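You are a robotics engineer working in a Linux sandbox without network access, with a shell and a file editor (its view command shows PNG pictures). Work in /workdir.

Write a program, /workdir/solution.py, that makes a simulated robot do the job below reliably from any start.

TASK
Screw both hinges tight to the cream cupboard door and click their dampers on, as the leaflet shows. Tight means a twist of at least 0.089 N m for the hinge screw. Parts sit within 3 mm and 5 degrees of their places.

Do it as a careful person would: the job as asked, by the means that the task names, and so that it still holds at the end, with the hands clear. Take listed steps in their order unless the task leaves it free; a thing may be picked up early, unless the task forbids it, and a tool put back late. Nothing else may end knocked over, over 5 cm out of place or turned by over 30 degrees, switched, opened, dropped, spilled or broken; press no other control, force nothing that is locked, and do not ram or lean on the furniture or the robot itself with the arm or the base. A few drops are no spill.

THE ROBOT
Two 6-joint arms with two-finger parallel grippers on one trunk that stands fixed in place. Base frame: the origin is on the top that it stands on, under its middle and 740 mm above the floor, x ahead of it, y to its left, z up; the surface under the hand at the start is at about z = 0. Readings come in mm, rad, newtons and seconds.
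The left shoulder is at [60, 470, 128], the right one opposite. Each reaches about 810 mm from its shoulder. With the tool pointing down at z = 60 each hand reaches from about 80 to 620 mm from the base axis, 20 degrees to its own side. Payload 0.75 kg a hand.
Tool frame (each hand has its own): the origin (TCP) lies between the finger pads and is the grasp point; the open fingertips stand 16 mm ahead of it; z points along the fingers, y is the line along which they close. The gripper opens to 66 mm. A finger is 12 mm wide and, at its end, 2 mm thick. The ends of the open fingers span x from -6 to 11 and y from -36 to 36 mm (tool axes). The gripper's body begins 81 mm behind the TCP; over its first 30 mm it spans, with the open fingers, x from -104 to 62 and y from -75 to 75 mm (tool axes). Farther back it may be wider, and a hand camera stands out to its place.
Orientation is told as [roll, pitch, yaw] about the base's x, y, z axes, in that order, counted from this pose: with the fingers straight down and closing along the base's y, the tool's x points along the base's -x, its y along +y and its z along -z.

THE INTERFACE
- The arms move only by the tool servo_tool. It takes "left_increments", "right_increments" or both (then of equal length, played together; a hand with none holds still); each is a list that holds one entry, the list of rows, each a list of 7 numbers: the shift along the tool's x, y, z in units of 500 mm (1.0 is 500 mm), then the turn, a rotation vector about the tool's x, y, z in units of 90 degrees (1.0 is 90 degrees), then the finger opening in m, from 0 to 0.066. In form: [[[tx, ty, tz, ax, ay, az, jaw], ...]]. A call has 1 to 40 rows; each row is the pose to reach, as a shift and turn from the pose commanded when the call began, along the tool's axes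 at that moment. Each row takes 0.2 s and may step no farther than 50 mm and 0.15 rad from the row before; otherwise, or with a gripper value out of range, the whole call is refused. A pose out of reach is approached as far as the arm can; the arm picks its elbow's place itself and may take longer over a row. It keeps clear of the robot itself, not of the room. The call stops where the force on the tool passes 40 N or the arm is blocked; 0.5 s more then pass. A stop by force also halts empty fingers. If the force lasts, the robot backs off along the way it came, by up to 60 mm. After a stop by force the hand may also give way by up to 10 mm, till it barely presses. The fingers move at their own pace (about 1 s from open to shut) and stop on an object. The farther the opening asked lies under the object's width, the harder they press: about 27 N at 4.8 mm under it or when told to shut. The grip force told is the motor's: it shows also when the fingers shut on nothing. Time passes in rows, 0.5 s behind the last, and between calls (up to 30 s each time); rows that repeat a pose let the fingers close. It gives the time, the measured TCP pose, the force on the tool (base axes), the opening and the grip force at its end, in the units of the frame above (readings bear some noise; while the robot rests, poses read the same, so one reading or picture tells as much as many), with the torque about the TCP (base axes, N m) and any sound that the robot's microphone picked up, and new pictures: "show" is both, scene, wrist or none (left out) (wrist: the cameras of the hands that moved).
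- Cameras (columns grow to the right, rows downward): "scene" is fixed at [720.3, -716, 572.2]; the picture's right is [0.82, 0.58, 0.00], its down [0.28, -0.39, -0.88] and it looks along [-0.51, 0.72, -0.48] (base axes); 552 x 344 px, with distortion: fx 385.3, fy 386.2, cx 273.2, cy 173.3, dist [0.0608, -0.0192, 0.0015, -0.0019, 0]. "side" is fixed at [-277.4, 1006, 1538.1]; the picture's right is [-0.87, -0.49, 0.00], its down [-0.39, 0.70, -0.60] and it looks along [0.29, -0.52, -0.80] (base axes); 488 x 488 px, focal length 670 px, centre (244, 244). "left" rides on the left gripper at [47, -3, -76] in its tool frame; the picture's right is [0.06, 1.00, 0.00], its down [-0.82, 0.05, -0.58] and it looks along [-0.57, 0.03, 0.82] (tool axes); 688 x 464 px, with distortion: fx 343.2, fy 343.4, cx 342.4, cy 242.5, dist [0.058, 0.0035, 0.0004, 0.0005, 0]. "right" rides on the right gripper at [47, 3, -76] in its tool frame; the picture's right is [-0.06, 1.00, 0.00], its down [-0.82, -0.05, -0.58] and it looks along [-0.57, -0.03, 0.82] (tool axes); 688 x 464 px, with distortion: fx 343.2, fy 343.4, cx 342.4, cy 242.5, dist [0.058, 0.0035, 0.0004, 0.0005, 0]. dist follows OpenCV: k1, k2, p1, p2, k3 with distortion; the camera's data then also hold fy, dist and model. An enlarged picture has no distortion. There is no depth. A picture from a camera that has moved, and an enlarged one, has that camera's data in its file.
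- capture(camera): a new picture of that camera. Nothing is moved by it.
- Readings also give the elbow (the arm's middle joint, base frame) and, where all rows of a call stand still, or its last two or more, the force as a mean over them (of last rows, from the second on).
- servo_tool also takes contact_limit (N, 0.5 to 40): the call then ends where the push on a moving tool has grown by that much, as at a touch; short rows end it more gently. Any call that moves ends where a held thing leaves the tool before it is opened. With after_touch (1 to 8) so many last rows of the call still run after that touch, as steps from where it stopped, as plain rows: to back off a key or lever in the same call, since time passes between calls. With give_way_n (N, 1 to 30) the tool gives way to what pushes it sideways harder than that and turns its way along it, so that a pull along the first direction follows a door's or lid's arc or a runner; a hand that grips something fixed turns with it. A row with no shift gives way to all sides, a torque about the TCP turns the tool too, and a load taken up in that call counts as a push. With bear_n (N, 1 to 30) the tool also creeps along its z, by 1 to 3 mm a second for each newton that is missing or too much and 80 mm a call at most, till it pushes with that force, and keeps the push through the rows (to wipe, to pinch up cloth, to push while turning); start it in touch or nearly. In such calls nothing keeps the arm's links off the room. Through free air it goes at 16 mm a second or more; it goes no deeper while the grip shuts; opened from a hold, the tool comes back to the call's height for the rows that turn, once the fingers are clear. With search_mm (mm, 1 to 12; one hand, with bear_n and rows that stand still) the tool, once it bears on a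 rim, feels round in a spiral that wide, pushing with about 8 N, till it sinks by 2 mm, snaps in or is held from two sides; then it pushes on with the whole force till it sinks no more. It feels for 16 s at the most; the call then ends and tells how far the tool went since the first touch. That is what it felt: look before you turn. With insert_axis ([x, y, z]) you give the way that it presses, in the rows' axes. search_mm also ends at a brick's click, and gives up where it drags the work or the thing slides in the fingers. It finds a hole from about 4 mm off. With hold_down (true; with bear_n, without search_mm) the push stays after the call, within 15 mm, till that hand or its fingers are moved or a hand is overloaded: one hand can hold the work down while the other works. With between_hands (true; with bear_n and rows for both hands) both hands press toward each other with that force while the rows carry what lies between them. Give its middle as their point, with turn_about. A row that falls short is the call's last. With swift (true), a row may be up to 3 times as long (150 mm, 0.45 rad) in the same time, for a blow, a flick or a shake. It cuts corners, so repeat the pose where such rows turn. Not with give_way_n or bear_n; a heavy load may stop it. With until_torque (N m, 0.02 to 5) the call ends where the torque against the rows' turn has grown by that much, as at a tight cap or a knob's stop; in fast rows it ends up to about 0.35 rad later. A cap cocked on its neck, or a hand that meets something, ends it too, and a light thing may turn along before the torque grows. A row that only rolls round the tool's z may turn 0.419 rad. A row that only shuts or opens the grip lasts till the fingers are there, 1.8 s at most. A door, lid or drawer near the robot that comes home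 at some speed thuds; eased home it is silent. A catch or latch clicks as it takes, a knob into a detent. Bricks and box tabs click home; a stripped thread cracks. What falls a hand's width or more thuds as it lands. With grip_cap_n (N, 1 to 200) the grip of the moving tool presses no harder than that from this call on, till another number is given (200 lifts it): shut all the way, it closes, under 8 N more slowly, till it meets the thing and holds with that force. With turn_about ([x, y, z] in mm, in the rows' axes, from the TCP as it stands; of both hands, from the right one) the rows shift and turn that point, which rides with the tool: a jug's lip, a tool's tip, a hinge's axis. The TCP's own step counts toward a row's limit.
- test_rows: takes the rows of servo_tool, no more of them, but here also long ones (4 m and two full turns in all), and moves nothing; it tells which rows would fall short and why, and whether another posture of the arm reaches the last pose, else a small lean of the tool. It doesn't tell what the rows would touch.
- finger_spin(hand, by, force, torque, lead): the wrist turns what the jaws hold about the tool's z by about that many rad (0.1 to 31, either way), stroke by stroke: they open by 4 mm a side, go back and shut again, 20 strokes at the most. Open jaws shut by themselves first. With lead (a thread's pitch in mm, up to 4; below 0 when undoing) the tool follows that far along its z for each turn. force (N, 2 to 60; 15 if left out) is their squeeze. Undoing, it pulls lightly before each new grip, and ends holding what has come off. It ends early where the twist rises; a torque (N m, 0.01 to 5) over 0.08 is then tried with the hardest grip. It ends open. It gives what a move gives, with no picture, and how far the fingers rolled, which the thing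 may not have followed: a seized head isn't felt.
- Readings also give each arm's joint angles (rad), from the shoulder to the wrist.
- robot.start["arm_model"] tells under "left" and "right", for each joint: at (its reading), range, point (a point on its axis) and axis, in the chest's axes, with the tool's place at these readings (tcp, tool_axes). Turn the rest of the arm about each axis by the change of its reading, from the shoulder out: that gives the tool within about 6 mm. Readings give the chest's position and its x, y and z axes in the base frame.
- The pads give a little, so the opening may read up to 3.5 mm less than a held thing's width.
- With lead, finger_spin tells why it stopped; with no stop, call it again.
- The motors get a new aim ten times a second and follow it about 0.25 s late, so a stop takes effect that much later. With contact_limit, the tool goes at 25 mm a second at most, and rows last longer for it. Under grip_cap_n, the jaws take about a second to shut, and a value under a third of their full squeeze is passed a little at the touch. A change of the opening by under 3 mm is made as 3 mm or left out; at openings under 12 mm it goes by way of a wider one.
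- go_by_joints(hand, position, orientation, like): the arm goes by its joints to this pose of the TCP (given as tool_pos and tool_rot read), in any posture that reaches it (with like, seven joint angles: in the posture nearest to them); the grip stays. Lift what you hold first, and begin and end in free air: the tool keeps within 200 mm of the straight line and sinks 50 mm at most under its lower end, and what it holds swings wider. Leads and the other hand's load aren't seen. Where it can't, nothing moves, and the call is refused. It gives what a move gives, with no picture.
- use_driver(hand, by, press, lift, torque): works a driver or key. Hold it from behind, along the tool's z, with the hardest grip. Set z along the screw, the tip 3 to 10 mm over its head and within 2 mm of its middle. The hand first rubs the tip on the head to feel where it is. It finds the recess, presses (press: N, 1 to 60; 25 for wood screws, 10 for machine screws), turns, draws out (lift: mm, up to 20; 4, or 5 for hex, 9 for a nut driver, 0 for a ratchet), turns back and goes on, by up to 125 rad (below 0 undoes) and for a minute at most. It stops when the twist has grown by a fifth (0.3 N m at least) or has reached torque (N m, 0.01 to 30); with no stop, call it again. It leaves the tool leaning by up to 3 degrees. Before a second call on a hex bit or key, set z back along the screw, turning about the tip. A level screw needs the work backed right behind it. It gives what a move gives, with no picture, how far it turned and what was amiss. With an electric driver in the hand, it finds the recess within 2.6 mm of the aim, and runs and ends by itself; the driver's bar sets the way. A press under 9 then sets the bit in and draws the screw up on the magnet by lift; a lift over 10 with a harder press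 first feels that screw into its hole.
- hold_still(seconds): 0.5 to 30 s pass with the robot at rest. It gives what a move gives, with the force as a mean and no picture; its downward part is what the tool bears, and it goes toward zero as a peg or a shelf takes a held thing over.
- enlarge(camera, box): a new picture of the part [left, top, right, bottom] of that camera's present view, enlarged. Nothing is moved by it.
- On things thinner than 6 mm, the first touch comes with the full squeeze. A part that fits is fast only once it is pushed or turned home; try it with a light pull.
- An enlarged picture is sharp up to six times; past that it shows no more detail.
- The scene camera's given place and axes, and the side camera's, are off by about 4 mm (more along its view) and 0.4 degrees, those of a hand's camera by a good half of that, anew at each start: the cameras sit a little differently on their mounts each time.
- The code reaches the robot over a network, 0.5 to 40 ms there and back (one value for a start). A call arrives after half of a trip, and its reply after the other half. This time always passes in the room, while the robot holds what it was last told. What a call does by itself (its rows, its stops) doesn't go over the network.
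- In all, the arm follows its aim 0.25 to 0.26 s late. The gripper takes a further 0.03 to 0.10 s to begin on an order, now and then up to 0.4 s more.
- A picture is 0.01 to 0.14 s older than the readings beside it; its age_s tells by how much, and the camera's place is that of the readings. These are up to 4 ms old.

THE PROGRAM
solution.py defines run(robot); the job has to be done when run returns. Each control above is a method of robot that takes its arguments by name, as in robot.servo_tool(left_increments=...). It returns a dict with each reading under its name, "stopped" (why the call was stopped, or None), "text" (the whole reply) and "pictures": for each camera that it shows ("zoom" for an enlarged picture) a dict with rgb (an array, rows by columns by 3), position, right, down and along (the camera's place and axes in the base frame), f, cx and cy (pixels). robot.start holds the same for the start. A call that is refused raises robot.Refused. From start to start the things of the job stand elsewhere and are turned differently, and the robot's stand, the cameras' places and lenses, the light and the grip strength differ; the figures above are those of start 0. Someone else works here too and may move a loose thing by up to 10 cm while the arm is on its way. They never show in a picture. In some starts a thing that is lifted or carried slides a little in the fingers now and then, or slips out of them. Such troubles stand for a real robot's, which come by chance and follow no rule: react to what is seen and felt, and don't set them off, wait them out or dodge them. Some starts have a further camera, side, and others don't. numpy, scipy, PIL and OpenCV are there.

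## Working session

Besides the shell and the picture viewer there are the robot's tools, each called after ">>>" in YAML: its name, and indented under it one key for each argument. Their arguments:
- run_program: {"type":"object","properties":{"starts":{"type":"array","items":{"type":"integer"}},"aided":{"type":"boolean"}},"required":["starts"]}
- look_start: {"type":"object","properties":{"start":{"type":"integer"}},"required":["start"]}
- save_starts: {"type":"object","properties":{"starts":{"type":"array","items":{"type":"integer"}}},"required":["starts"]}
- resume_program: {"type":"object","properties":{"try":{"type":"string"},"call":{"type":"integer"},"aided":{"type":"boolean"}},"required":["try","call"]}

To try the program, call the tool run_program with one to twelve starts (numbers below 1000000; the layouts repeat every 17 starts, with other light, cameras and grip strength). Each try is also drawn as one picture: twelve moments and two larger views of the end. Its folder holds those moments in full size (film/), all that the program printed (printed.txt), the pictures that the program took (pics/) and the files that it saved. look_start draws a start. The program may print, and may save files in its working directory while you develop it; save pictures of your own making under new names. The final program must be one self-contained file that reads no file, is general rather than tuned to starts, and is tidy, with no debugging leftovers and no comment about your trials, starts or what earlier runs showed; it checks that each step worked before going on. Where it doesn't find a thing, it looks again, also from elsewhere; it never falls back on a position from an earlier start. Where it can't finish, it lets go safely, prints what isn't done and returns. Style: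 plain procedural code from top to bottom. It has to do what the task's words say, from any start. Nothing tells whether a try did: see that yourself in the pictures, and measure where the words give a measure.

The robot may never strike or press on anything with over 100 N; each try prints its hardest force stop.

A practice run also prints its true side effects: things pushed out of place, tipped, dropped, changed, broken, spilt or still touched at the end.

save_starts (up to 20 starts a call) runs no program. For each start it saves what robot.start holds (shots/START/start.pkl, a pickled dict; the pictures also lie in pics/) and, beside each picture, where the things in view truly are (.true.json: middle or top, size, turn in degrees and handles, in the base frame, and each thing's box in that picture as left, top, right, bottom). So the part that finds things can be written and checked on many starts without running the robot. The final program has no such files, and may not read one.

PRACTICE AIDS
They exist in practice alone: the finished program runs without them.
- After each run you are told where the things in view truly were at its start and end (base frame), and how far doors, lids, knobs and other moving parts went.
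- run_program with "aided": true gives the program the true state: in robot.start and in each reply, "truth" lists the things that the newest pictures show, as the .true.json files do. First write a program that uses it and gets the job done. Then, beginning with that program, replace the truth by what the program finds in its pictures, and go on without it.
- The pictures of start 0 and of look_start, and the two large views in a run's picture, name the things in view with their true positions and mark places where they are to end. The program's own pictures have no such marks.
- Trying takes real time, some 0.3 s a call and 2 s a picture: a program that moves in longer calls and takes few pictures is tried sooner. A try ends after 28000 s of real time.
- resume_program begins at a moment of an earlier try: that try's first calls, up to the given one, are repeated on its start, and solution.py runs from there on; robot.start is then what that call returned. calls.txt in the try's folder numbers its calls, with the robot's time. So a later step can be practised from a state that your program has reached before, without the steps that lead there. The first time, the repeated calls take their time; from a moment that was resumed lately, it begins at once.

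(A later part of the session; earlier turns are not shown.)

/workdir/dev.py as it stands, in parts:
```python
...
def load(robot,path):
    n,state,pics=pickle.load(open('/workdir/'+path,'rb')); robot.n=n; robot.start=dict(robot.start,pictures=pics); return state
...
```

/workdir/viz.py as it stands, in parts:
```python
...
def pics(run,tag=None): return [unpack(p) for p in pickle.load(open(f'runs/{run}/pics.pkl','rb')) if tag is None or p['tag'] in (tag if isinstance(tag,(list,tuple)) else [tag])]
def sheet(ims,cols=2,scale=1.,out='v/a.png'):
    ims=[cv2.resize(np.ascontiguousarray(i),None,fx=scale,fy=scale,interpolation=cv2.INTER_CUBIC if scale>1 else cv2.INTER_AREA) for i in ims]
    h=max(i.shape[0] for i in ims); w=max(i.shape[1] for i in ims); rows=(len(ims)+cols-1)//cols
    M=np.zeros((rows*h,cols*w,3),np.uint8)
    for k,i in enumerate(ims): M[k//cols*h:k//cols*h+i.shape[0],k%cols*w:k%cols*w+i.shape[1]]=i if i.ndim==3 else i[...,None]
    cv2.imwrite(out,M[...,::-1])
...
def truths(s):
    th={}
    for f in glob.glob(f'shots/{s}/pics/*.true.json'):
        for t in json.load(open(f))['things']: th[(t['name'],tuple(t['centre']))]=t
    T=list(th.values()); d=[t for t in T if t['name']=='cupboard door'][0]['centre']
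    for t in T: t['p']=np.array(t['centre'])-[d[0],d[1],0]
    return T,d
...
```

View /workdir/start0/pics/000_scene.png

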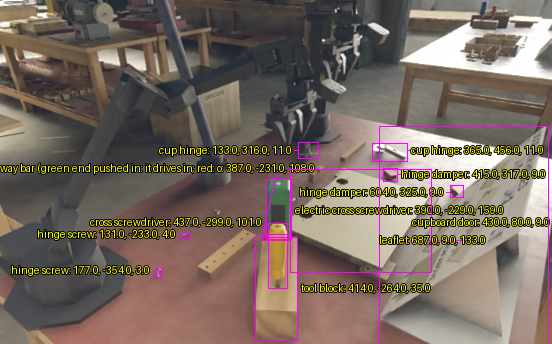

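```bash
cd /workdir && cat viz.py; ls shots shots/0 shots/0/pics; python3 -c "
import json
for t in json.load(open('shots/0/pics/000_side.true.json')) if True else []: print(t)
" | head -40; ls runs/043_start16 runs/037_start6
```

```text
from lib import *
def unpack(p):
    if p['rgb'].ndim==3: return p
    rgb=cv2.imdecode(p['rgb'],1); return dict(p,rgb=rgb,free=np.unpackbits(p['free'])[:rgb.shape[0]*rgb.shape[1]].reshape(rgb.shape[:2]).astype(np.float32))
def pics(run,tag=None): return [unpack(p) for p in pickle.load(open(f'runs/{run}/pics.pkl','rb')) if tag is None or p['tag'] in (tag if isinstance(tag,(list,tuple)) else [tag])]
def sheet(ims,cols=2,scale=1.,out='v/a.png'):
    ims=[cv2.resize(np.ascontiguousarray(i),None,fx=scale,fy=scale,interpolation=cv2.INTER_CUBIC if scale>1 else cv2.INTER_AREA) for i in ims]
    h=max(i.shape[0] for i in ims); w=max(i.shape[1] for i in ims); rows=(len(ims)+cols-1)//cols
    M=np.zeros((rows*h,cols*w,3),np.uint8)
    for k,i in enumerate(ims): M[k//cols*h:k//cols*h+i.shape[0],k%cols*w:k%cols*w+i.shape[1]]=i if i.ndim==3 else i[...,None]
    cv2.imwrite(out,M[...,::-1])
def dots(p,P,col=(0,255,0),im=None,r=1):
    im=p['rgb'].copy() if im is None else im
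    for u in project(p,P).reshape(-1,2):
        if abs(u).max()<5000: cv2.circle(im,tuple((u*16).astype(int).tolist()),int(r*16),col,-1,cv2.LINE_AA,4)
    return im
def flat(p,F,x0,x1,y0,y1,s=8,g=10):
    xs=np.arange(x0,x1,1/s); ys=np.arange(y1,y0,-1/s); X,Y=np.meshgrid(xs,ys)
    im=np.ascontiguousarray(sample(p['rgb'],project(p,apply(F,np.stack([X,Y,0*X],-1)))))
    if g:
        for x in np.arange(np.ceil(x0/g)*g,x1,g):
            for y in np.arange(np.ceil(y0/g)*g,y1,g): cv2.drawMarker(im,(int(round((x-x0)*s)),int(round((y1-y)*s))),(0,255,0),cv2.MARKER_CROSS,15 if x==0 and y==0 else 5)
    return im
def tri(obs):
    A=np.zeros((3,3));b=np.zeros(3);L=[]
    for p,u in obs:
        d=rays(p,u)[0]; d/=norm(d); M=np.eye(3)-np.outer(d,d); A+=M; b+=M@p['pose'][:3,3]; L.append((M,p['pose'][:3,3]))
    x=np.linalg.solve(A,b); return x,[round(norm(M@(x-o)),2) for M,o in L]
def state(run,name): return pickle.load(open(f'runs/{run}/{name}.pkl','rb'))[1]
def hmap(H):
    lv=np.digitize(H,[1,13,19,23,33,46,76,121,181,236]); pal=np.array([[0,0,0],[0,0,200],[60,60,60],[0,140,255],[0,220,220],[0,220,0],[200,220,0],[255,160,0],[255,60,0],[255,0,200],[255,255,255]],np.uint8)
    return pal[lv][::-1,::-1]
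import json,glob
def truths(s):
    th={}
    for f in glob.glob(f'shots/{s}/pics/*.true.json'):
        for t in json.load(open(f))['things']: th[(t['name'],tuple(t['centre']))]=t
    T=list(th.values()); d=[t for t in T if t['name']=='cupboard door'][0]['centre']
    for t in T: t['p']=np.array(t['centre'])-[d[0],d[1],0]
    return T,d
def replay(run):
    j=state(run,'cal')
    for a in j['arms'].values(): calibrate(a)
    j.update(tall=np.full(FLOOR.shape, TALL), occupied=np.ones(FLOOR.shape, bool), sightings=np.zeros(FLOOR.shape),votes={colour: np.zeros(FLOOR.shape) for colour in COLOUR_HEIGHTS})
    left, right = j['arms'].values()
    ahead, aside, _ = np.moveaxis(apply(inverse(left['base']), CELLS), -1, 0)
    j['bench'] = ((ahead > 30) & (ahead < 720) & (abs(aside) < 620) & (disc(shoulder_of(left), 680) | disc(shoulder_of(right), 680) | (FLOOR > 0)))
    for p in pics(run,'survey'):
        a=j['arms'][p['side']]; p['pose']=tool_at(a,p['q'])@a['mount']; note_picture(j,a,p)
    map_tall_things(j); return j
def vmap(j,T=()):
    im=hmap(j['heights'])[::-1,::-1]//2
    m=j['votes']['metal']*j['occupied']; o=j['votes']['orange']*j['occupied']
    im[m>0]=(200,200,0); im[m>1]=(255,255,255); im[o>0]=(255,0,0); im[~j['bench']]//=2
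    im=np.ascontiguousarray(im)
    for t in T:
        if t['name']=='hinge screw': cv2.circle(im,tuple(int(v) for v in cell_of(t['p'])[::-1]),8,(0,255,0),1)
    return im[::-1,::-1]
shots:
0
1
10
100
101
102
103
104
105
106
107
108
109
11
110
111
112
113
114
115
116
117
118
119
12
13
14
15
16
2
4
5
6
7
8
9

shots/0:
pics
start.pkl

shots/0/pics:
000_left.json
000_left.png
000_left.true.json
000_right.json
000_right.png
000_right.true.json
000_scene.json
000_scene.png
000_scene.true.json
000_side.json
000_side.png
000_side.true.json
time_s
things
runs/037_start6:
calls.txt
film
film.png
log.pkl
pics
pics.pkl
printed.txt
solution.py

runs/043_start16:
calls.txt
film
film.png
log.pkl
pics
pics.pkl
printed.txt
screws.pkl
solution.py
trace.txt
```

```bash
cd /workdir && for r in 033 034 035 036 037; do echo "=== $r"; awk '/^def main/{f=1} f' runs/${r}_start6/solution.py | cut -c1-220; cat runs/${r}_start6/printed.txt | cut -c1-200 | head -60; done
```

```text
=== 033
def main(robot,arms,end,G,tip):
    L,R=arms['left'],arms['right']; P=apply(G,tip)
    order=[-40,-130]
    for k in range(4):
        s,b=two(robot,L,R,P,tip,order); order=order[::-1]
        if norm((b-s)[:2])<.8: break
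        G=shifted(G,(s-b)*[1,1,0])
        end=hov(robot,R,shifted(G,UP*4),tip,.5); say(robot,R,'hover',G,tip)
    save(robot,'hov',(arms,end,G,tip))
    stroke(robot,R,end,(-3,-6,-8,-10)); say(robot,R,'plunge',G,tip); keep(robot,'h',zoom(robot,L,P,20))
    a0=R['aim']
    for F in(3,6,9,12,15,18,21,24,27):
        play(robot,R,[a0+strain(R,R['q'],-UP*f,tip) for f in(F-2,F-1,F,F,F,F)]); say(robot,R,'F%d'%F,G,tip); print('    ',(R['aim']-R['q'])*1000,R['reply']['right_moment'],R['reply']['text'].split('chest axes')[1].split(
        keep(robot,'h',zoom(robot,L,P,20))
    r=robot.hold_still(seconds=3); take_readings(R,r); say(robot,R,'wait',G,tip); print(R['reply']['text'].split('chest axes')[1].split('\n',1)[1:])
    keep(robot,'h',zoom(robot,L,P,20))
    save(robot,'st',(arms,end,G,tip))
   0.66413236 0.9090909090909091 0.7757349 0.974025974025974
   0.56223416 0.8068181818181818 0.76128864 1.0
head [-94.56  75.99  35.12] bit [-92.48  76.35  40.92] read [-94.36  75.95  38.73] off [2.09 0.36 5.8 ]
   stroke [ 1.67 -2.56 -2.26]
   stroke [-1.78  0.97 -1.38]
   stroke [-1.    0.33  0.33]
   stroke [-0.8  -0.39  0.21]
   stroke [ 1.71  0.   -0.19]
   stroke [-1.28  1.05  0.69]
342 hover r p [-95.21  74.5   37.91] miss [ 1.28 -1.05  3.31] [ 0.04  0.1  -0.06] F [1.3, 2.3, 1.1] w 41.6 32.4 
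   0.54893637 0.8068181818181818 0.7036683 1.0
   0.65117127 0.9090909090909091 0.8018611 0.9878048780487805
head [-94.62  75.92  35.05] bit [-94.38  75.15  40.4 ] read [-95.21  74.5   37.91] off [ 0.24 -0.77  5.35]
   stroke [-0.14 -2.37 -2.69]
   stroke [-0.65  0.42 -0.68]
   stroke [1.27 0.14 0.6 ]
   stroke [0.04 0.51 0.2 ]
350 hover r p [-96.77  75.8   38.4 ] miss [-0.04 -0.51  3.8 ] [-0.26  0.19 -0.05] F [0.3, 0.1, 2.0] w 41.6 32.5 
   0.6570218 0.9090909090909091 0.8072001 1.0
   0.5860455 0.8068181818181818 0.7580443 1.0
head [-94.65  76.23  35.13] bit [-95.41  76.93  41.13] read [-96.77  75.8   38.4 ] off [-0.76  0.7   6.  ]
   stroke [-0.4  -1.51 -3.48]
   stroke [ 1.47 -0.98 -0.21]
   stroke [-0.44  0.85  0.35]
   stroke [ 0.38 -0.37 -0.86]
358 hover r p [-96.35  75.99  39.46] miss [-0.38  0.37  4.86] [-0.1  -0.09 -0.27] F [0.3, 1.3, 1.8] w 41.6 32.8 
   0.5743958 0.8068181818181818 0.6747022 0.9852941176470589
   0.6670414 0.9318181818181818 0.782142 1.0
head [-94.74  75.92  35.17] bit [-95.73  77.12  42.15] read [-96.35  75.99  39.46] off [-0.99  1.19  6.99]
   stroke [ 0.62 -0.46 -2.4 ]
   stroke [ 0.21 -1.14 -1.03]
   stroke [-0.12  0.34 -1.03]
365 hover r p [-94.87  74.09  39.63] miss [ 0.12 -0.34  5.03] [-0.02 -0.12  0.06] F [0.1, 3.1, 1.3] w 41.6 33.0 
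saved hov call 365 t 508.2
366 plunge r p [-95.27  75.05  30.11] miss [-0.29  0.63 -4.49] [ 0.33 -0.02  0.01] F [-0.5, 0.2, 3.4] w 41.6 32.9 
368 F3 r p [-95.15  75.1   29.77] miss [-0.16  0.68 -4.83] [ 0.61  0.21 -0.27] F [0.0, 1.6, 4.2] w 41.6 32.7 
     [ -8.22  -5.67  -8.25 -12.47  -1.29   8.8 ] [-0.28, 0.22, 0.0] []
370 F6 r p [-95.04  75.16  28.98] miss [-0.05  0.74 -5.62] [ 0.51  0.09 -0.21] F [-0.6, 0.8, 5.8] w 41.6 32.3 
     [ -8.45  -1.76  -2.42 -11.09   3.24  11.79] [-0.09, 0.0, 0.06] []
372 F9 r p [-95.2   74.75  27.69] miss [-0.21  0.33 -6.91] [ 0.51  0.43 -0.21] F [1.4, 3.1, 6.5] w 41.6 32.6 
     [-6.66  2.62  2.04 -8.2   6.77  6.05] [0.4, -0.15, 0.04] []
374 F12 r p [-95.35  74.17  25.73] miss [-0.36 -0.25 -8.87] [0.15 0.22 0.11] F [-0.5, 2.4, 7.0] w 41.6 33.0 
     [-5.76  6.03  6.66  2.43  9.48  4.63] [0.39, -0.31, 0.01] []
376 F15 r p [-95.52  73.74  22.71] miss [ -0.54  -0.68 -11.89] [ 0.24  0.84 -0.18] F [1.7, 2.8, 8.1] w 41.6 32.3 
     [-4.61  6.88 10.86 -3.84 15.95  1.57] [0.41, -0.15, 0.05] []
378 F18 r p [-95.76  72.02  19.44] miss [ -0.77  -2.4  -15.16] [-0.32  0.65 -0.01] F [1.0, 6.5, 8.2] w 41.6 33.0 
     [-4.45 10.33 12.53  1.03 18.05  4.44] [0.5, -0.35, 0.0] []
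380 F21 r p [-96.5   71.35  17.55] miss [ -1.52  -3.08 -17.05] [-0.55  0.71  0.04] F [1.8, 3.1, 12.2] w 41.6 32.1 
     [-5.18 14.56 15.52  1.56 21.19  7.97] [0.01, -0.2, 0.41] ['heard: click']
382 F24 r p [-96.42  71.01  17.43] miss [ -1.43  -3.41 -17.17] [-0.4   0.95 -0.14] F [1.6, 4.3, 15.1] w 41.6 32.8 
     [-4.42 20.63 18.78 -1.9  27.01  7.53] [-0.23, 0.01, 0.1] []
384 F27 r p [-96.38  71.13  17.51] miss [ -1.39  -3.29 -17.09] [-0.26  1.2  -0.36] F [2.5, 4.5, 15.8] w 41.6 32.4 
     [-4.6  26.16 24.4  -8.46 30.84  7.62] [0.29, -0.15, 0.15] []
386 wait r p [-96.42  70.87  17.42] miss [ -1.43  -3.55 -17.18] [-0.29  1.21 -0.31] F [0.7, 3.0, 16.6] w 41.6 32.2 
[]
saved st call 387 t 530.4
=== 034
def main(robot,arms,end,G,tip):
    L,R=arms['left'],arms['right']; P=apply(G,tip)
    rise(robot,R,30,6); say(robot,R,'up',G,tip); keep(robot,'h',zoom(robot,L,P,20))
    rise(robot,R,80,20)
    D=np.array([430,30,0.]); E=np.array([466,-263,145.])-D; a=rad(-10)
    H=pose(np.array([55.49,-295.24,145.26]),attitude(a,rad(-90)))
    print(apply(H,tip))
    swing(robot,R,[joints_for(R,shifted(H,UP*120)),joints_for(R,shifted(H,UP*90))]); say(robot,R,'over',H,tip)
    go(robot,L,pose(np.array([260,330,250])-D,attitude(0)))
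    go(robot,L,aimed(E-[0,0,70],leaned(rad(-60),rad(-60),rad(55)),420,(-.1,0,1))); keep(robot,'d',zoom(robot,L,E-[0,0,70],40))
    end=hov(robot,R,shifted(H,UP*76),tip,.8); say(robot,R,'hover',H,tip); keep(robot,'d',zoom(robot,L,E-[0,0,70],30))
    for z in(64,52,40,20,2):
        play(robot,R,leads(R,R['q'],[joints_for(R,shifted(end,UP*(h-76))) for h in(z+8,z+4,z)])); say(robot,R,'down%d'%z,H,tip); keep(robot,'d',zoom(robot,L,E-[0,0,70],30))
    R['weight']=0; slide(robot,R,tool_now(R)); say(robot,R,'unload',H,tip)
    set_jaw(robot,R,66); say(robot,R,'open',H,tip)
    slide(robot,R,shifted(H,-level(a)*70)); say(robot,R,'front',H); keep(robot,'d',zoom(robot,L,E,130))
    save(robot,'st',arms)
388 up r p [-95.93  70.25  43.07] miss [-0.94 -4.17  8.47] [-0.56  1.33 -0.31] F [-0.3, 0.3, -10.2] w 41.6 32.1 
[  53.89 -296.73    1.77]
391 over r p [  54.65 -296.88   93.16] miss [ 0.77 -0.14 91.39] [ 0.22 -0.26 -0.33] F [1.8, 1.3, 1.7] w 41.6 32.8 
   stroke [-0.03 -0.06 -2.9 ]
   stroke [ 0.07 -0.89  0.96]
396 hover r p [  53.81 -295.84   76.81] miss [-0.07  0.89 75.04] [0.14 0.08 0.05] F [0.5, 2.1, 1.9] w 41.6 32.6 
398 down64 r p [  54.86 -295.38   66.11] miss [ 0.97  1.36 64.34] [ 0.12 -0.12  0.04] F [-0.5, 2.1, 3.5] w 41.6 32.6 
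400 down52 r p [  59.7  -295.52   65.92] miss [ 5.81  1.21 64.15] [-0.   -1.92  0.23] F [0.8, 1.8, 7.8] w 41.6 32.6 
402 down40 r p [  56.85 -297.53   44.37] miss [ 2.96 -0.8  42.6 ] [-0.19 -0.65 -0.02] F [3.4, 1.3, 3.0] w 41.6 32.7 
404 down20 r p [  57.1  -296.33   24.48] miss [ 3.21  0.4  22.71] [ 0.09 -0.53 -0.12] F [4.0, 1.6, 2.4] w 41.6 32.2 
406 down2 r p [  57.1  -296.98    7.51] miss [ 3.22 -0.25  5.74] [ 0.05 -0.66 -0.14] F [4.4, 2.2, 3.5] w 41.6 32.5 
408 unload r p [  57.29 -297.21    7.32] miss [ 3.41 -0.47  5.55] [ 0.01 -0.78 -0.15] F [2.1, -0.5, -2.8] w 41.6 32.3 
409 open r p [  57.2  -296.96    7.81] miss [ 3.32 -0.22  6.04] [ 0.03 -0.86 -0.15] F [1.6, -0.3, -3.0] w 65.5 0.0 
410 front r p [   3.46 -285.63  147.94] miss [-67.79  12.39   2.68] [ 0.18 -0.46  0.01] F [5.7, 5.7, -5.7] w 65.5 0.0 
saved st call 411 t 560.8
=== 035
def main(robot,arms,end,G,tip):
    L,R=arms['left'],arms['right']
    rise(robot,R,30,6); rise(robot,R,80,20)
    D=np.array([430,30,0.])
    H=pose(np.array([-60,-300,260]),attitude(rad(30),rad(-90)))
    swing(robot,R,[joints_for(R,H)])
    P=np.array([221,215,9.])-D
    rise(robot,L,60,25)
    for t,a in((0,0),(54,35),(144,35),(234,35),(324,35)):
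        V=nearest(L,[(aimed(P,leaned(rad(y),rad(t),rad(a)),150,(-.5,0,.87)),0) for y in ((t,) if a else range(0,360,30))])
        if V is None: continue
        go(robot,L,V,30); keep(robot,'d',zoom(robot,L,P,36))
    P=BORES[0]+[-49.7,0,18]
    V=nearest(L,[(aimed(P,leaned(rad(y),0,0),130,(-.3,0,.95)),0) for y in range(0,360,30)])
    go(robot,L,V,30); keep(robot,'h',zoom(robot,L,P+[20,0,0],60))
    save(robot,'st',arms)
saved st call 406 t 584.5
=== 036
def main(robot,arms):
    L,R=arms['left'],arms['right']
    F=pose([-203.4,180.2,0],about_z(rad(143.4)))
    G=nearest(L,[(F@pose([0,0,21],attitude(y)),0) for y in(0,np.pi)])
    L['jaw']=40; go(robot,L,shifted(G,UP*40),40); hover(robot,L,shifted(G,UP*16),tolerance=1); slide(robot,L,G,5); say(robot,L,'at',G)
    set_jaw(robot,L,0); say(robot,L,'shut',G); H=inverse(tool_now(L))@F
    rise(robot,L,60); H=inhand(robot,L,damper_model,H,40)
    S=pose(BORES[0]+[SOCKET,0,2.6+9])
    G=S@inverse(H); go(robot,L,shifted(G,UP*40),30); H=inhand(robot,L,damper_model,H,50); G=S@inverse(H)
    pt=H[:3,3]
    end=hov(robot,L,shifted(G,UP*10),pt,.4); say(robot,L,'hover',G,pt); inhand(robot,L,damper_model,H,50)
    save(robot,'hov',(arms,H,G,end))
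    stroke(robot,L,end,(-4,-8,-11)); say(robot,L,'plunge',G,pt); inhand(robot,L,damper_model,H,50)
    a0=L['aim']
    for f in(4,8,12,16,20,25,30):
        play(robot,L,[a0+strain(L,L['q'],-UP*k,pt) for k in(f-2,f,f)]); say(robot,L,'F%d'%f,G,pt); print('   ',L['reply'].get('heard'))
        if L['reply'].get('heard'): break
    inhand(robot,L,damper_model,H,50)
    play(robot,L,[a0]); slide(robot,L,tool_now(L)); set_jaw(robot,L,40); say(robot,L,'open',G,pt)
    rise(robot,L,50); keep(robot,'e',zoom(robot,L,apply(S,[0,0,12]),50))
    save(robot,'st',(arms,H,G,end))
411 at l p [-203.63  179.98    4.53] miss [-0.23 -0.22 -0.47] [ 0.19  0.09 -0.07] F [0.3, -0.7, 4.1] w 39.7 0.2 
413 shut l p [-203.95  179.95    4.02] miss [-0.55 -0.25 -0.98] [ 0.11  0.08 -0.14] F [0.6, -0.7, 5.3] w 22.3 32.7 
inhand 1.0 [ 0.12 -0.45  0.53  0.01 -0.01 -0.  ]
inhand 1.0 [ 0.24 -0.03 -0.24 -0.01  0.01  0.  ]
   stroke [ 0.77 -0.25  1.53]
   stroke [ 0.79  1.26 -0.05]
   stroke [-0.89 -0.24  0.03]
   stroke [ 1.24  0.13 -0.22]
   stroke [-0.86 -0.3   0.25]
   stroke [ 0.6  -0.14 -0.05]
424 hover l p [-150.8   100.14   39.65] miss [-0.6   0.14 10.05] [-0.07 -0.13  0.03] F [0.4, 0.4, 2.4] w 22.3 33.0 
inhand 0.9857142857142858 [ 0.46  0.03  2.48 -0.    0.03  0.  ]
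saved hov call 425 t 622.8
426 plunge l p [-150.71   99.17   34.45] miss [-0.51 -0.83  4.85] [-0.16 -0.11  0.15] F [0.9, 1.5, 16.9] w 22.3 33.3 
inhand 1.0 [ 0.43 -0.02  2.44 -0.    0.03  0.  ]
428 F4 l p [-150.9    99.25   33.26] miss [-0.7  -0.75  3.66] [-0.17 -0.17  0.13] F [0.9, 1.1, 17.0] w 22.3 33.0 
    snap
inhand 0.9861111111111112 [ 0.25 -0.04  2.28  0.    0.01  0.  ]
432 open l p [-149.77   98.93   33.56] miss [ 0.43 -1.07  3.96] [-0.39 -0.38  0.  ] F [2.7, -2.4, 0.7] w 40.1 0.0 
saved st call 434 t 631.7
=== 037
def main(robot,arms,H,G,end):
    L,R=arms['left'],arms['right']
    S=pose(BORES[0]+[SOCKET,0,2.6+9])
    def side():
        V=nearest(L,[(aimed(S[:3,3],leaned(rad(y),rad(-90),rad(a)),130,(-.5,0,.87)),0) for y in (-90,) for a in(50,)])
        go(robot,L,V,50); p=keep(robot,'s',zoom(robot,L,apply(S,[0,0,8]),30))
        F,sh=fit_edges([p],damper_model,S,np.array([2,.1,3,.003,.003,.003])); print(F[:3,3],sh)
    side()
    G=S@pose([0,0,DAMPER_TOP+16],attitude(0)); L['jaw']=10
    go(robot,L,shifted(G,UP*30),30); end=hov(robot,L,shifted(G,UP*6),(0,0,16),1); stroke(robot,L,end,(-4,-6)); say(robot,L,'touch',G)
    a0=L['aim']
    for f in(4,8,12,16,20,25,30):
        play(robot,L,[a0+strain(L,L['q'],-UP*k,(0,0,16)) for k in(f-2,f,f)]); say(robot,L,'F%d'%f,G); print('   ',L['reply'].get('heard'))
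    play(robot,L,[a0]); L['jaw']=50; rise(robot,L,40)
    side()
    keep(robot,'r',look(robot,R))
[-150.42   99.81   31.66] 0.8878504672897196
   stroke [0.97 0.75 0.03]
   stroke [-1.17 -0.59 -0.27]
   stroke [ 0.53 -0.04  0.27]
441 touch l p [-150.38   99.59   48.31] miss [-0.18 -0.41  1.61] [-0.2  -0.16 -0.34] F [0.8, -0.2, 9.3] w 10.5 0.6 
442 F4 l p [-150.43   99.47   48.23] miss [-0.23 -0.53  1.53] [-0.2  -0.27 -0.34] F [2.7, -2.2, 13.2] w 10.5 1.1 
    None
443 F8 l p [-150.44   99.43   48.22] miss [-0.24 -0.57  1.52] [-0.31 -0.33 -0.41] F [2.4, -2.9, 16.1] w 10.5 1.0 
    None
444 F12 l p [-150.49   99.65   48.25] miss [-0.29 -0.35  1.55] [-0.2  -0.39 -0.41] F [-0.3, 2.2, 16.4] w 10.1 0.1 
    None
445 F16 l p [-150.49   99.54   48.15] miss [-0.29 -0.46  1.45] [-0.2  -0.39 -0.41] F [0.9, 0.0, 20.6] w 10.1 0.1 
    None
446 F20 l p [-150.49   99.65   48.15] miss [-0.29 -0.35  1.45] [-0.2  -0.39 -0.41] F [-1.8, 3.0, 22.9] w 10.1 0.0 
    None
447 F25 l p [-150.5    99.54   48.05] miss [-0.3  -0.46  1.35] [-0.2  -0.39 -0.41] F [1.1, -1.5, 27.9] w 10.3 0.1 
    None
448 F30 l p [-150.6    99.44   47.95] miss [-0.4  -0.56  1.25] [-0.21 -0.39 -0.41] F [5.5, -6.0, 34.1] w 10.5 0.7 
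    None
[-150.31   99.77   31.62] 0.8416666666666667
```

```bash
cd /workdir && cat > t.py <<'E'
from viz import *
for s in list(range(17))+[105]:
    if s==3: continue
    T,d=truths(s)
    f=lambda n:[t for t in T if n in t['name']]
    dr=f('electric')[0]; bar=f('way bar'); bl=f('tool block')[0]
    print(s,'door',d[:2],'drv',dr['p'].round(),dr.get('turn'),dr.get('size'),'bar',(bar[0]['p']-dr['p']).round() if bar else None,'blk',bl['p'].round(),{k:v for k,v in bl.items() if k in('turn','turn_deg')},'screws',[t['p'].round().astype(int).tolist() for t in f('hinge screw')])
print(dr,bar,bl)
E
python3 t.py
```

```text
0 door [430.0, 80.0] drv [ -40. -309.  159.] None [42.0, 42.0, 134.0] bar [ -3.  -2. -51.] blk [ -16. -344.   35.] {} screws [[-299, -313, 4], [-253, -434, 3], [-171, -37, 3]]
1 door [430.0, -20.0] drv [ -44. -312.  159.] None [42.0, 42.0, 134.0] bar [ -4.   0. -51.] blk [ -47. -355.   35.] {} screws [[-238, -285, 3], [-112, -224, 3], [-223, -224, 3], [-293, -125, 3]]
2 door [430.0, -20.0] drv [  -9. -266.  159.] None [42.0, 42.0, 134.0] bar [ -4.   1. -51.] blk [ -15. -308.   35.] {} screws [[-242, -385, 3], [-18, -486, 3]]
4 door [430.0, -20.0] drv [ -40. -304.  159.] None [42.0, 42.0, 134.0] bar [ -4.  -3. -51.] blk [ -14. -339.   35.] {} screws [[-274, -194, 3]]
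5 door [430.0, -20.0] drv [ -34. -299.  159.] None [42.0, 42.0, 134.0] bar [ -4.  -1. -51.] blk [ -27. -341.   35.] {} screws [[-234, -402, 3], [-160, -409, 3]]
6 door [430.0, 30.0] drv [  36. -293.  159.] None [42.0, 42.0, 134.0] bar [ -4.   1. -51.] blk [  30. -336.   35.] {} screws [[-215, -164, 3], [-146, -68, 4], [-253, -68, 4], [-341, -198, 3]]
7 door [430.0, -20.0] drv [  74. -264.  159.] None [42.0, 42.0, 134.0] bar [ -5.  -1. -51.] blk [  74. -307.   35.] {} screws [[-15, -256, 3], [-248, -72, 3], [-307, -142, 3]]
8 door [430.0, -20.0] drv [  40. -288.  159.] None [42.0, 42.0, 134.0] bar [ -4.   2. -51.] blk [  16. -324.   35.] {} screws [[-298, -121, 3], [-291, -62, 3]]
9 door [430.0, -20.0] drv [ -18. -268.  159.] None [42.0, 42.0, 134.0] bar [ -4.  -2. -51.] blk [   4. -305.   35.] {} screws [[-287, -153, 3], [-117, -306, 3]]
10 door [430.0, -20.0] drv [  31. -301.  159.] None [42.0, 42.0, 134.0] bar [ -4.   2. -51.] blk [   8. -337.   35.] {} screws [[-115, -244, 3]]
11 door [430.0, 30.0] drv [  18. -280.  159.] None [42.0, 42.0, 134.0] bar [ -4.   1. -51.] blk [  11. -322.   35.] {} screws [[-253, -117, 3], [-223, -182, 3], [-102, -239, 3]]
12 door [430.0, -20.0] drv [  61. -295.  159.] None [42.0, 42.0, 134.0] bar [ -5.   2. -51.] blk [  48. -336.   35.] {} screws []
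13 door [430.0, -20.0] drv [  71. -256.  159.] None [42.0, 42.0, 134.0] bar [ -4.   1. -51.] blk [  56. -296.   35.] {} screws [[-298, -342, 3], [-269, -195, 3], [-56, -253, 3], [-115, -347, 3]]
14 door [430.0, -70.0] drv [ -15. -334.  159.] None [42.0, 42.0, 134.0] bar [ -5.   1. -51.] blk [ -29. -375.   35.] {} screws [[-292, -29, 3], [-116, -243, 3], [-197, 28, 3], [-216, -24, 3]]
15 door [430.0, -20.0] drv [  60. -310.  159.] None [42.0, 42.0, 134.0] bar [ -4.   3. -51.] blk [  40. -347.   35.] {} screws []
16 door [430.0, -20.0] drv [ -48. -299.  159.] None [42.0, 42.0, 134.0] bar [ -5.  -1. -51.] blk [ -41. -342.   35.] {} screws [[-264, -113, 3], [-285, -70, 3], [-145, -179, 9], [-203, -171, 3]]
105 door [430.0, -70.0] drv [ -35. -283.  159.] None [42.0, 42.0, 134.0] bar [ -4.  -2. -51.] blk [ -19. -323.   35.] {} screws [[-36, -475, 3], [-123, -315, 3], [-339, -80, 3]]
{'name': 'electric cross screwdriver', 'centre': [395.0, -353.0, 159.0], 'size': [42.0, 42.0, 134.0], 'yaw': -70.0, 'tilt': 0, 'foot_top_z': [92.0, 226.0], 'p': array([ -35., -283.,  159.])} [{'name': 'way bar (green end pushed in: it drives in; red: o', 'centre': [391.0, -355.0, 108.0], 'moves': 'slides', 'axis': [-0.94, -0.35, -0.01], 'now': 5.0, 'shut_open': [-5.0, 5.0], 'p': array([ -39., -285.,  108.])}] {'name': 'tool block', 'centre': [411.0, -393.0, 35.0], 'size': [190.0, 70.0, 70.0], 'yaw': -70.0, 'tilt': 0, 'foot_top_z': [0.0, 70.0], 'p': array([ -19., -323.,   35.])}
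```

```bash
cd /workdir && cat > t.py <<'E'
from viz import *
L=pickle.load(open('runs/043_start16/log.pkl','rb'))
seen=set()
for n,name,k,r in L:
    if name not in seen: seen.add(name); print(n,name,list(r.keys()))
for s in list(range(17))+list(range(100,120)):
    if s==3: continue
    T,d=truths(s)
    f=lambda n:[t for t in T if n in t['name']]
    print(s,[t['now'] for t in f('way bar')],[(t['p'][2],t['tilt']) for t in f('damper')],[(t['p'][2],t['tilt']) for t in f('cup hinge')],[(t['p'][2],t['tilt']) for t in f('hinge screw')], sorted(set(t['name'] for t in T)-{'hinge screw','cup hinge','hinge damper','tool block','cupboard door','leaflet','cross screwdriver','electric cross screwdriver'})[:-1])
print(f('cross screwdriver'))
E
python3 t.py; cat runs/043_start16/calls.txt | tail -3; ls -la --time-style=full-iso runs/041_start0 | head
```

```text
187 servo_tool ['stopped', 'text', 'time', 'left_tool_pos', 'left_tool_rot', 'left_ft_force', 'left_moment', 'left_grip_width', 'left_gripper_force', 'left_joint angles', 'left_elbow', 'right_tool_pos', 'right_tool_rot', 'right_ft_force', 'right_moment', 'right_grip_width', 'right_gripper_force', 'right_joint angles', 'right_elbow', "right joints allow a turn about the tool's z of", 'chest position', 'chest axes', 'truth']
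188 enlarge ['stopped', 'text', '3.98 times; it has an f, cx and cy of its own', 'truth']
331 go_by_joints ['stopped', 'text', 'time', 'left_tool_pos', 'left_tool_rot', 'left_ft_force', 'left_moment', 'left_grip_width', 'left_gripper_force', 'left_joint angles', 'left_elbow', 'right_tool_pos', 'right_tool_rot', 'right_ft_force', 'right_moment', 'right_grip_width', 'right_gripper_force', 'right_joint angles', 'right_elbow', 'chest position', 'chest axes', 'truth']
339 capture ['stopped', 'text', 'taken', 'truth']
0 [5.0] [(np.float64(9.0), 0), (np.float64(9.0), 0)] [(np.float64(11.0), 12), (np.float64(11.0), 12)] [(np.float64(4.0), 80), (np.float64(3.0), 80), (np.float64(3.0), 80)] []
1 [5.0] [(np.float64(9.0), 0), (np.float64(9.0), 0)] [(np.float64(15.0), 0), (np.float64(11.0), 12)] [(np.float64(3.0), 80), (np.float64(3.0), 80), (np.float64(3.0), 80), (np.float64(3.0), 80)] ['electric cross screwdriver shaft']
2 [5.0] [(np.float64(9.0), 0), (np.float64(9.0), 0)] [(np.float64(15.0), 0), (np.float64(11.0), 12)] [(np.float64(3.0), 80), (np.float64(3.0), 80)] ['electric cross screwdriver shaft']
4 [5.0] [(np.float64(9.0), 0), (np.float64(9.0), 0)] [(np.float64(11.0), 12), (np.float64(15.0), 0)] [(np.float64(3.0), 80)] ['electric cross screwdriver shaft']
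5 [5.0] [(np.float64(9.0), 0), (np.float64(9.0), 0)] [(np.float64(11.0), 12), (np.float64(11.0), 12)] [(np.float64(3.0), 80), (np.float64(3.0), 80)] ['electric cross screwdriver shaft']
6 [5.0] [(np.float64(9.0), 0), (np.float64(9.0), 0)] [(np.float64(11.0), 12), (np.float64(11.0), 12)] [(np.float64(3.0), 80), (np.float64(4.0), 80), (np.float64(4.0), 80), (np.float64(3.0), 80)] []
7 [5.0] [(np.float64(9.0), 0), (np.float64(9.0), 0)] [(np.float64(11.0), 12), (np.float64(11.0), 12)] [(np.float64(3.0), 80), (np.float64(3.0), 80), (np.float64(3.0), 80)] ['electric cross screwdriver shaft']
8 [5.0] [(np.float64(9.0), 0), (np.float64(9.0), 0)] [(np.float64(11.0), 12), (np.float64(11.0), 12)] [(np.float64(3.0), 80), (np.float64(3.0), 80)] ['electric cross screwdriver shaft']
9 [5.0] [(np.float64(9.0), 0), (np.float64(9.0), 0)] [(np.float64(11.0), 12), (np.float64(15.0), 0)] [(np.float64(3.0), 80), (np.float64(3.0), 80)] ['electric cross screwdriver shaft']
10 [5.0] [(np.float64(9.0), 0), (np.float64(9.0), 0)] [(np.float64(11.0), 12), (np.float64(11.0), 12)] [(np.float64(3.0), 80)] ['electric cross screwdriver shaft']
11 [5.0] [(np.float64(9.0), 0), (np.float64(9.0), 0)] [(np.float64(15.0), 0), (np.float64(11.0), 12)] [(np.float64(3.0), 80), (np.float64(3.0), 80), (np.float64(3.0), 80)] []
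12 [5.0] [(np.float64(9.0), 0), (np.float64(9.0), 0)] [(np.float64(15.0), 0), (np.float64(11.0), 12)] [] ['electric cross screwdriver shaft']
13 [5.0] [(np.float64(9.0), 0), (np.float64(9.0), 0)] [(np.float64(11.0), 12), (np.float64(11.0), 12)] [(np.float64(3.0), 80), (np.float64(3.0), 80), (np.float64(3.0), 80), (np.float64(3.0), 80)] ['electric cross screwdriver shaft']
14 [5.0] [(np.float64(9.0), 0), (np.float64(9.0), 0)] [(np.float64(11.0), 12), (np.float64(11.0), 12)] [(np.float64(3.0), 80), (np.float64(3.0), 80), (np.float64(3.0), 80), (np.float64(3.0), 80)] []
15 [5.0] [(np.float64(9.0), 0), (np.float64(9.0), 0)] [(np.float64(11.0), 12), (np.float64(15.0), 0)] [] ['electric cross screwdriver shaft']
16 [5.0] [(np.float64(9.0), 0), (np.float64(9.0), 0)] [(np.float64(15.0), 0), (np.float64(11.0), 12)] [(np.float64(3.0), 80), (np.float64(3.0), 80), (np.float64(9.0), 38), (np.float64(3.0), 80)] ['electric cross screwdriver shaft']
100 [5.0] [(np.float64(9.0), 0), (np.float64(9.0), 0)] [(np.float64(11.0), 12), (np.float64(15.0), 0)] [(np.float64(3.0), 80), (np.float64(3.0), 80), (np.float64(3.0), 80), (np.float64(3.0), 80)] []
101 [5.0] [(np.float64(9.0), 0), (np.float64(9.0), 0)] [(np.float64(15.0), 0), (np.float64(11.0), 12)] [(np.float64(3.0), 80), (np.float64(3.0), 80), (np.float64(9.0), 38), (np.float64(3.0), 80)] ['electric cross screwdriver shaft']
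102 [5.0] [(np.float64(9.0), 0), (np.float64(9.0), 0)] [(np.float64(11.0), 12), (np.float64(11.0), 12)] [(np.float64(3.0), 80)] []
103 [5.0] [(np.float64(9.0), 0), (np.float64(9.0), 0)] [(np.float64(15.0), 0), (np.float64(11.0), 12)] [(np.float64(3.0), 80), (np.float64(3.0), 80), (np.float64(3.0), 80), (np.float64(3.0), 80)] ['electric cross screwdriver shaft']
104 [5.0] [(np.float64(9.0), 0), (np.float64(9.0), 0)] [(np.float64(15.0), 0), (np.float64(11.0), 12)] [(np.float64(3.0), 80), (np.float64(3.0), 80)] ['electric cross screwdriver shaft']
105 [5.0] [(np.float64(9.0), 0), (np.float64(9.0), 0)] [(np.float64(11.0), 12), (np.float64(15.0), 0)] [(np.float64(3.0), 80), (np.float64(3.0), 80), (np.float64(3.0), 80)] ['electric cross screwdriver shaft']
106 [5.0] [(np.float64(9.0), 0), (np.float64(9.0), 0)] [(np.float64(11.0), 12), (np.float64(15.0), 0)] [(np.float64(3.0), 80)] ['electric cross screwdriver shaft']
107 [5.0] [(np.float64(9.0), 0), (np.float64(9.0), 0)] [(np.float64(11.0), 12), (np.float64(11.0), 12)] [(np.float64(3.0), 80), (np.float64(3.0), 80), (np.float64(3.0), 80), (np.float64(3.0), 80)] ['electric cross screwdriver shaft']
108 [5.0] [(np.float64(9.0), 0), (np.float64(9.0), 0)] [(np.float64(11.0), 12), (np.float64(11.0), 12)] [(np.float64(4.0), 80)] ['electric cross screwdriver shaft']
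109 [5.0] [(np.float64(9.0), 0), (np.float64(9.0), 0)] [(np.float64(11.0), 12), (np.float64(11.0), 12)] [(np.float64(3.0), 80), (np.float64(3.0), 80), (np.float64(3.0), 80)] []
110 [5.0] [(np.float64(9.0), 0), (np.float64(9.0), 0)] [(np.float64(11.0), 12), (np.float64(11.0), 12)] [(np.float64(3.0), 80), (np.float64(3.0), 80), (np.float64(3.0), 80)] ['electric cross screwdriver shaft']
111 [5.0] [(np.float64(9.0), 0), (np.float64(9.0), 0)] [(np.float64(11.0), 12), (np.float64(15.0), 0)] [(np.float64(3.0), 80), (np.float64(3.0), 80), (np.float64(3.0), 80), (np.float64(3.0), 80)] ['electric cross screwdriver shaft']
112 [5.0] [(np.float64(9.0), 0), (np.float64(9.0), 0)] [(np.float64(11.0), 12), (np.float64(11.0), 12)] [(np.float64(3.0), 80)] ['electric cross screwdriver shaft']
113 [5.0] [(np.float64(9.0), 0), (np.float64(9.0), 0)] [(np.float64(15.0), 0), (np.float64(11.0), 12)] [(np.float64(3.0), 80)] ['electric cross screwdriver shaft']
114 [5.0] [(np.float64(9.0), 0), (np.float64(9.0), 0)] [(np.float64(15.0), 0), (np.float64(11.0), 12)] [] []
115 [5.0] [(np.float64(9.0), 0), (np.float64(9.0), 0)] [(np.float64(11.0), 12), (np.float64(11.0), 12)] [(np.float64(3.0), 80), (np.float64(3.0), 80)] ['electric cross screwdriver shaft']
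116 [5.0] [(np.float64(9.0), 0), (np.float64(9.0), 0)] [(np.float64(11.0), 12), (np.float64(11.0), 12)] [(np.float64(3.0), 80), (np.float64(3.0), 80)] ['electric cross screwdriver shaft']
117 [5.0] [(np.float64(9.0), 0), (np.float64(9.0), 0)] [(np.float64(11.0), 12), (np.float64(15.0), 0)] [(np.float64(3.0), 80), (np.float64(3.0), 80), (np.float64(3.0), 80)] []
118 [5.0] [(np.float64(9.0), 0), (np.float64(9.0), 0)] [(np.float64(15.0), 0), (np.float64(11.0), 12)] [] ['electric cross screwdriver shaft']
119 [5.0] [(np.float64(9.0), 0), (np.float64(9.0), 0)] [(np.float64(11.0), 12), (np.float64(11.0), 12)] [(np.float64(4.0), 80), (np.float64(3.0), 80), (np.float64(3.0), 80), (np.float64(4.0), 80)] ['electric cross screwdriver shaft']
[{'name': 'electric cross screwdriver', 'centre': [390.0, -229.0, 159.0], 'size': [42.0, 42.0, 134.0], 'yaw': -57.0, 'tilt': 0, 'foot_top_z': [92.0, 226.0], 'p': array([ -40., -309.,  159.])}, {'name': 'electric cross screwdriver shaft', 'centre': [391.0, -229.0, 55.0], 'moves': 'turns', 'axis': [-0.01, 0.0, 1.0], 'pivot': [392.0, -229.0, 6.0], 'now': 0.0, 'shut_open': [0.0, 360.0], 'p': array([ -39., -309.,   55.])}, {'name': 'cross screwdriver', 'centre': [437.0, -299.0, 101.0], 'size': [32.0, 28.0, 190.0], 'yaw': -58.0, 'tilt': 1, 'foot_top_z': [6.0, 196.0], 'p': array([   7., -379.,  101.])}]
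837 2008.5 s servo_tool
838 2012.1 s servo_tool
839 2012.1 s enlarge
total 57596
drwxr-xr-x  4 agent agent     4096 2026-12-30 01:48:39.593330242 +0000 .
drwxr-xr-x 59 agent agent     4096 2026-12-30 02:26:54.665439961 +0000 ..
-rw-r--r--  1 agent agent 14468251 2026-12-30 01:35:49.705293437 +0000 cal.pkl
-rw-r--r--  1 agent agent    13558 1970-01-01 00:00:00.000000000 +0000 calls.txt
drwxr-xr-x  2 agent agent     4096 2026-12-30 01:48:39.549330240 +0000 film
-rw-r--r--  1 agent agent  1494944 1970-01-01 00:00:00.000000000 +0000 film.png
-rw-r--r--  1 agent agent 14468459 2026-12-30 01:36:56.193296615 +0000 hinges.pkl
-rw-r--r--  1 agent agent  2370749 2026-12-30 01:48:17.249329174 +0000 log.pkl
drwxr-xr-x  2 agent agent    16384 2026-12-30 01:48:17.107578632 +0000 pics
```

```bash
cd /workdir && for r in 027 028 029 030 031 032 033 034 035 037; do python3 - <<E
import pickle
P=pickle.load(open('runs/${r}_start6/pics.pkl','rb'))
print('$r',[(p['n'],p['tag'],p['rgb'].shape[:2], round(p['f'])) for p in P][:14])
E
done; cat t2.py | head -50
```

```text
027 [(342, 's', (459, 688), 2027), (353, 's', (459, 688), 2027), (363, 's', (459, 688), 2027), (372, 's', (459, 688), 2027), (382, 's', (459, 688), 2027), (391, 's', (459, 688), 2027)]
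028 []
029 []
030 [(299, 'top', (464, 688), 343), (302, 'a', (464, 688), 343), (304, 'b', (464, 688), 343), (305, 'b', (459, 688), 402), (307, 'c', (464, 688), 343), (309, 'd', (459, 688), 666)]
031 [(311, 'a', (464, 688), 343), (315, 'a', (459, 688), 786), (318, 'a', (459, 688), 666), (322, 'tip', (459, 688), 1294), (323, 'tip', (464, 688), 343), (325, 'tip', (459, 688), 1294), (326, 'tip', (464, 688), 343)]
032 [(332, 'h', (459, 688), 2027), (334, 'h', (459, 688), 2027), (336, 'h', (459, 688), 2027), (338, 'h', (459, 688), 2027), (340, 'h', (459, 688), 2027), (342, 'h', (459, 688), 2027), (344, 'h', (459, 688), 2027), (346, 'h', (459, 688), 2027)]
033 [(334, 'h', (459, 688), 1878), (336, 'h', (459, 688), 1900), (344, 'h', (459, 688), 1900), (346, 'h', (459, 688), 1878), (352, 'h', (459, 688), 1878), (354, 'h', (459, 688), 1878), (360, 'h', (459, 688), 1900), (362, 'h', (459, 688), 1856), (367, 'h', (459, 688), 2023), (369, 'h', (459, 688), 2023), (371, 'h', (459, 688), 2023), (373, 'h', (459, 688), 2023), (375, 'h', (459, 688), 2023), (377, 'h', (459, 688), 2023)]
034 [(389, 'h', (459, 688), 2023), (394, 'd', (459, 688), 2081), (397, 'd', (459, 688), 2081), (399, 'd', (459, 688), 2081), (401, 'd', (459, 688), 2081), (403, 'd', (459, 688), 2081), (405, 'd', (459, 688), 2081), (407, 'd', (459, 688), 2081), (411, 'd', (459, 688), 663)]
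035 [(393, 'd', (459, 688), 954), (396, 'd', (459, 688), 942), (399, 'd', (459, 688), 972), (401, 'd', (459, 688), 953), (404, 'd', (459, 688), 953), (406, 'h', (459, 688), 506)]
037 [(436, 's', (459, 688), 975), (452, 's', (459, 688), 976), (453, 'r', (464, 688), 343)]
from viz import *
import time
def fresh(run,name='hinges'):
    j=state(run,name)
    for a in j['arms'].values():
        if len(a['fit'])==24: a['fit']=np.delete(a['fit'],range(6,12)); a['failures']=[]; calibrate(a)
    return j
if __name__=='__main__':
  for s in (0,1,16):
    j=fresh(f'041_start{s}','cal')
    for b in BORES: mark_fitted(j,HINGE,pose(b+UP*2.8))
    for a in j['arms'].values(): a['q']=PARKED[1].copy()
    for slot in [pose(p+UP*12.6) for p in PILOTS]:
        line='%d %s'%(s,slot[:2,3])
        for a in j['arms'].values():
            line+=' | '+a['side'][0]
            for pitch in (38,46,54,60):
                held=pose([2.5,0,14.5],about_y(np.radians(pitch-180)))
                c,pl=best_place(j,a,SCREW,inverse(held),slot)
                line+=' %.1f'%c
                if pitch==46 and c<np.inf:
                    a['q']=joints_for(a,shifted(pl,UP*9.5)@inverse(held)); w=other_arm(j,a); tg=apply(slot,SCREW_HOLE); t=time.time()
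                    P=watch_posts(j,w,tg,(170,270),0.8,1.2); sw=direction(np.cross(UP,tg-camera_now(a)[:3,3]))
                    ac=[abs(direction(x[:2])@sw[:2]) for q,x in P]
                    line+='(az %.0f posts %d/%d %.1fs)'%(np.degrees(heading(camera_now(a)[:3,3]-tg)),sum(np.array(ac)>0.8),len(P),time.time()-t); a['q']=PARKED[1].copy()
        print(line)
```

```bash
cd /workdir && cat > t.py <<'E'
from viz import *
A=pickle.load(open('runs/030_start6/pics.pkl','rb'))+pickle.load(open('runs/031_start6/pics.pkl','rb'))
ims=[p['rgb'] for p in A]
ims+= [pickle.load(open('runs/033_start6/pics.pkl','rb'))[k]['rgb'] for k in (0,1,-1)]
sheet(ims,4,0.55)
E
python3 t.py
```

```text
(no output)
```

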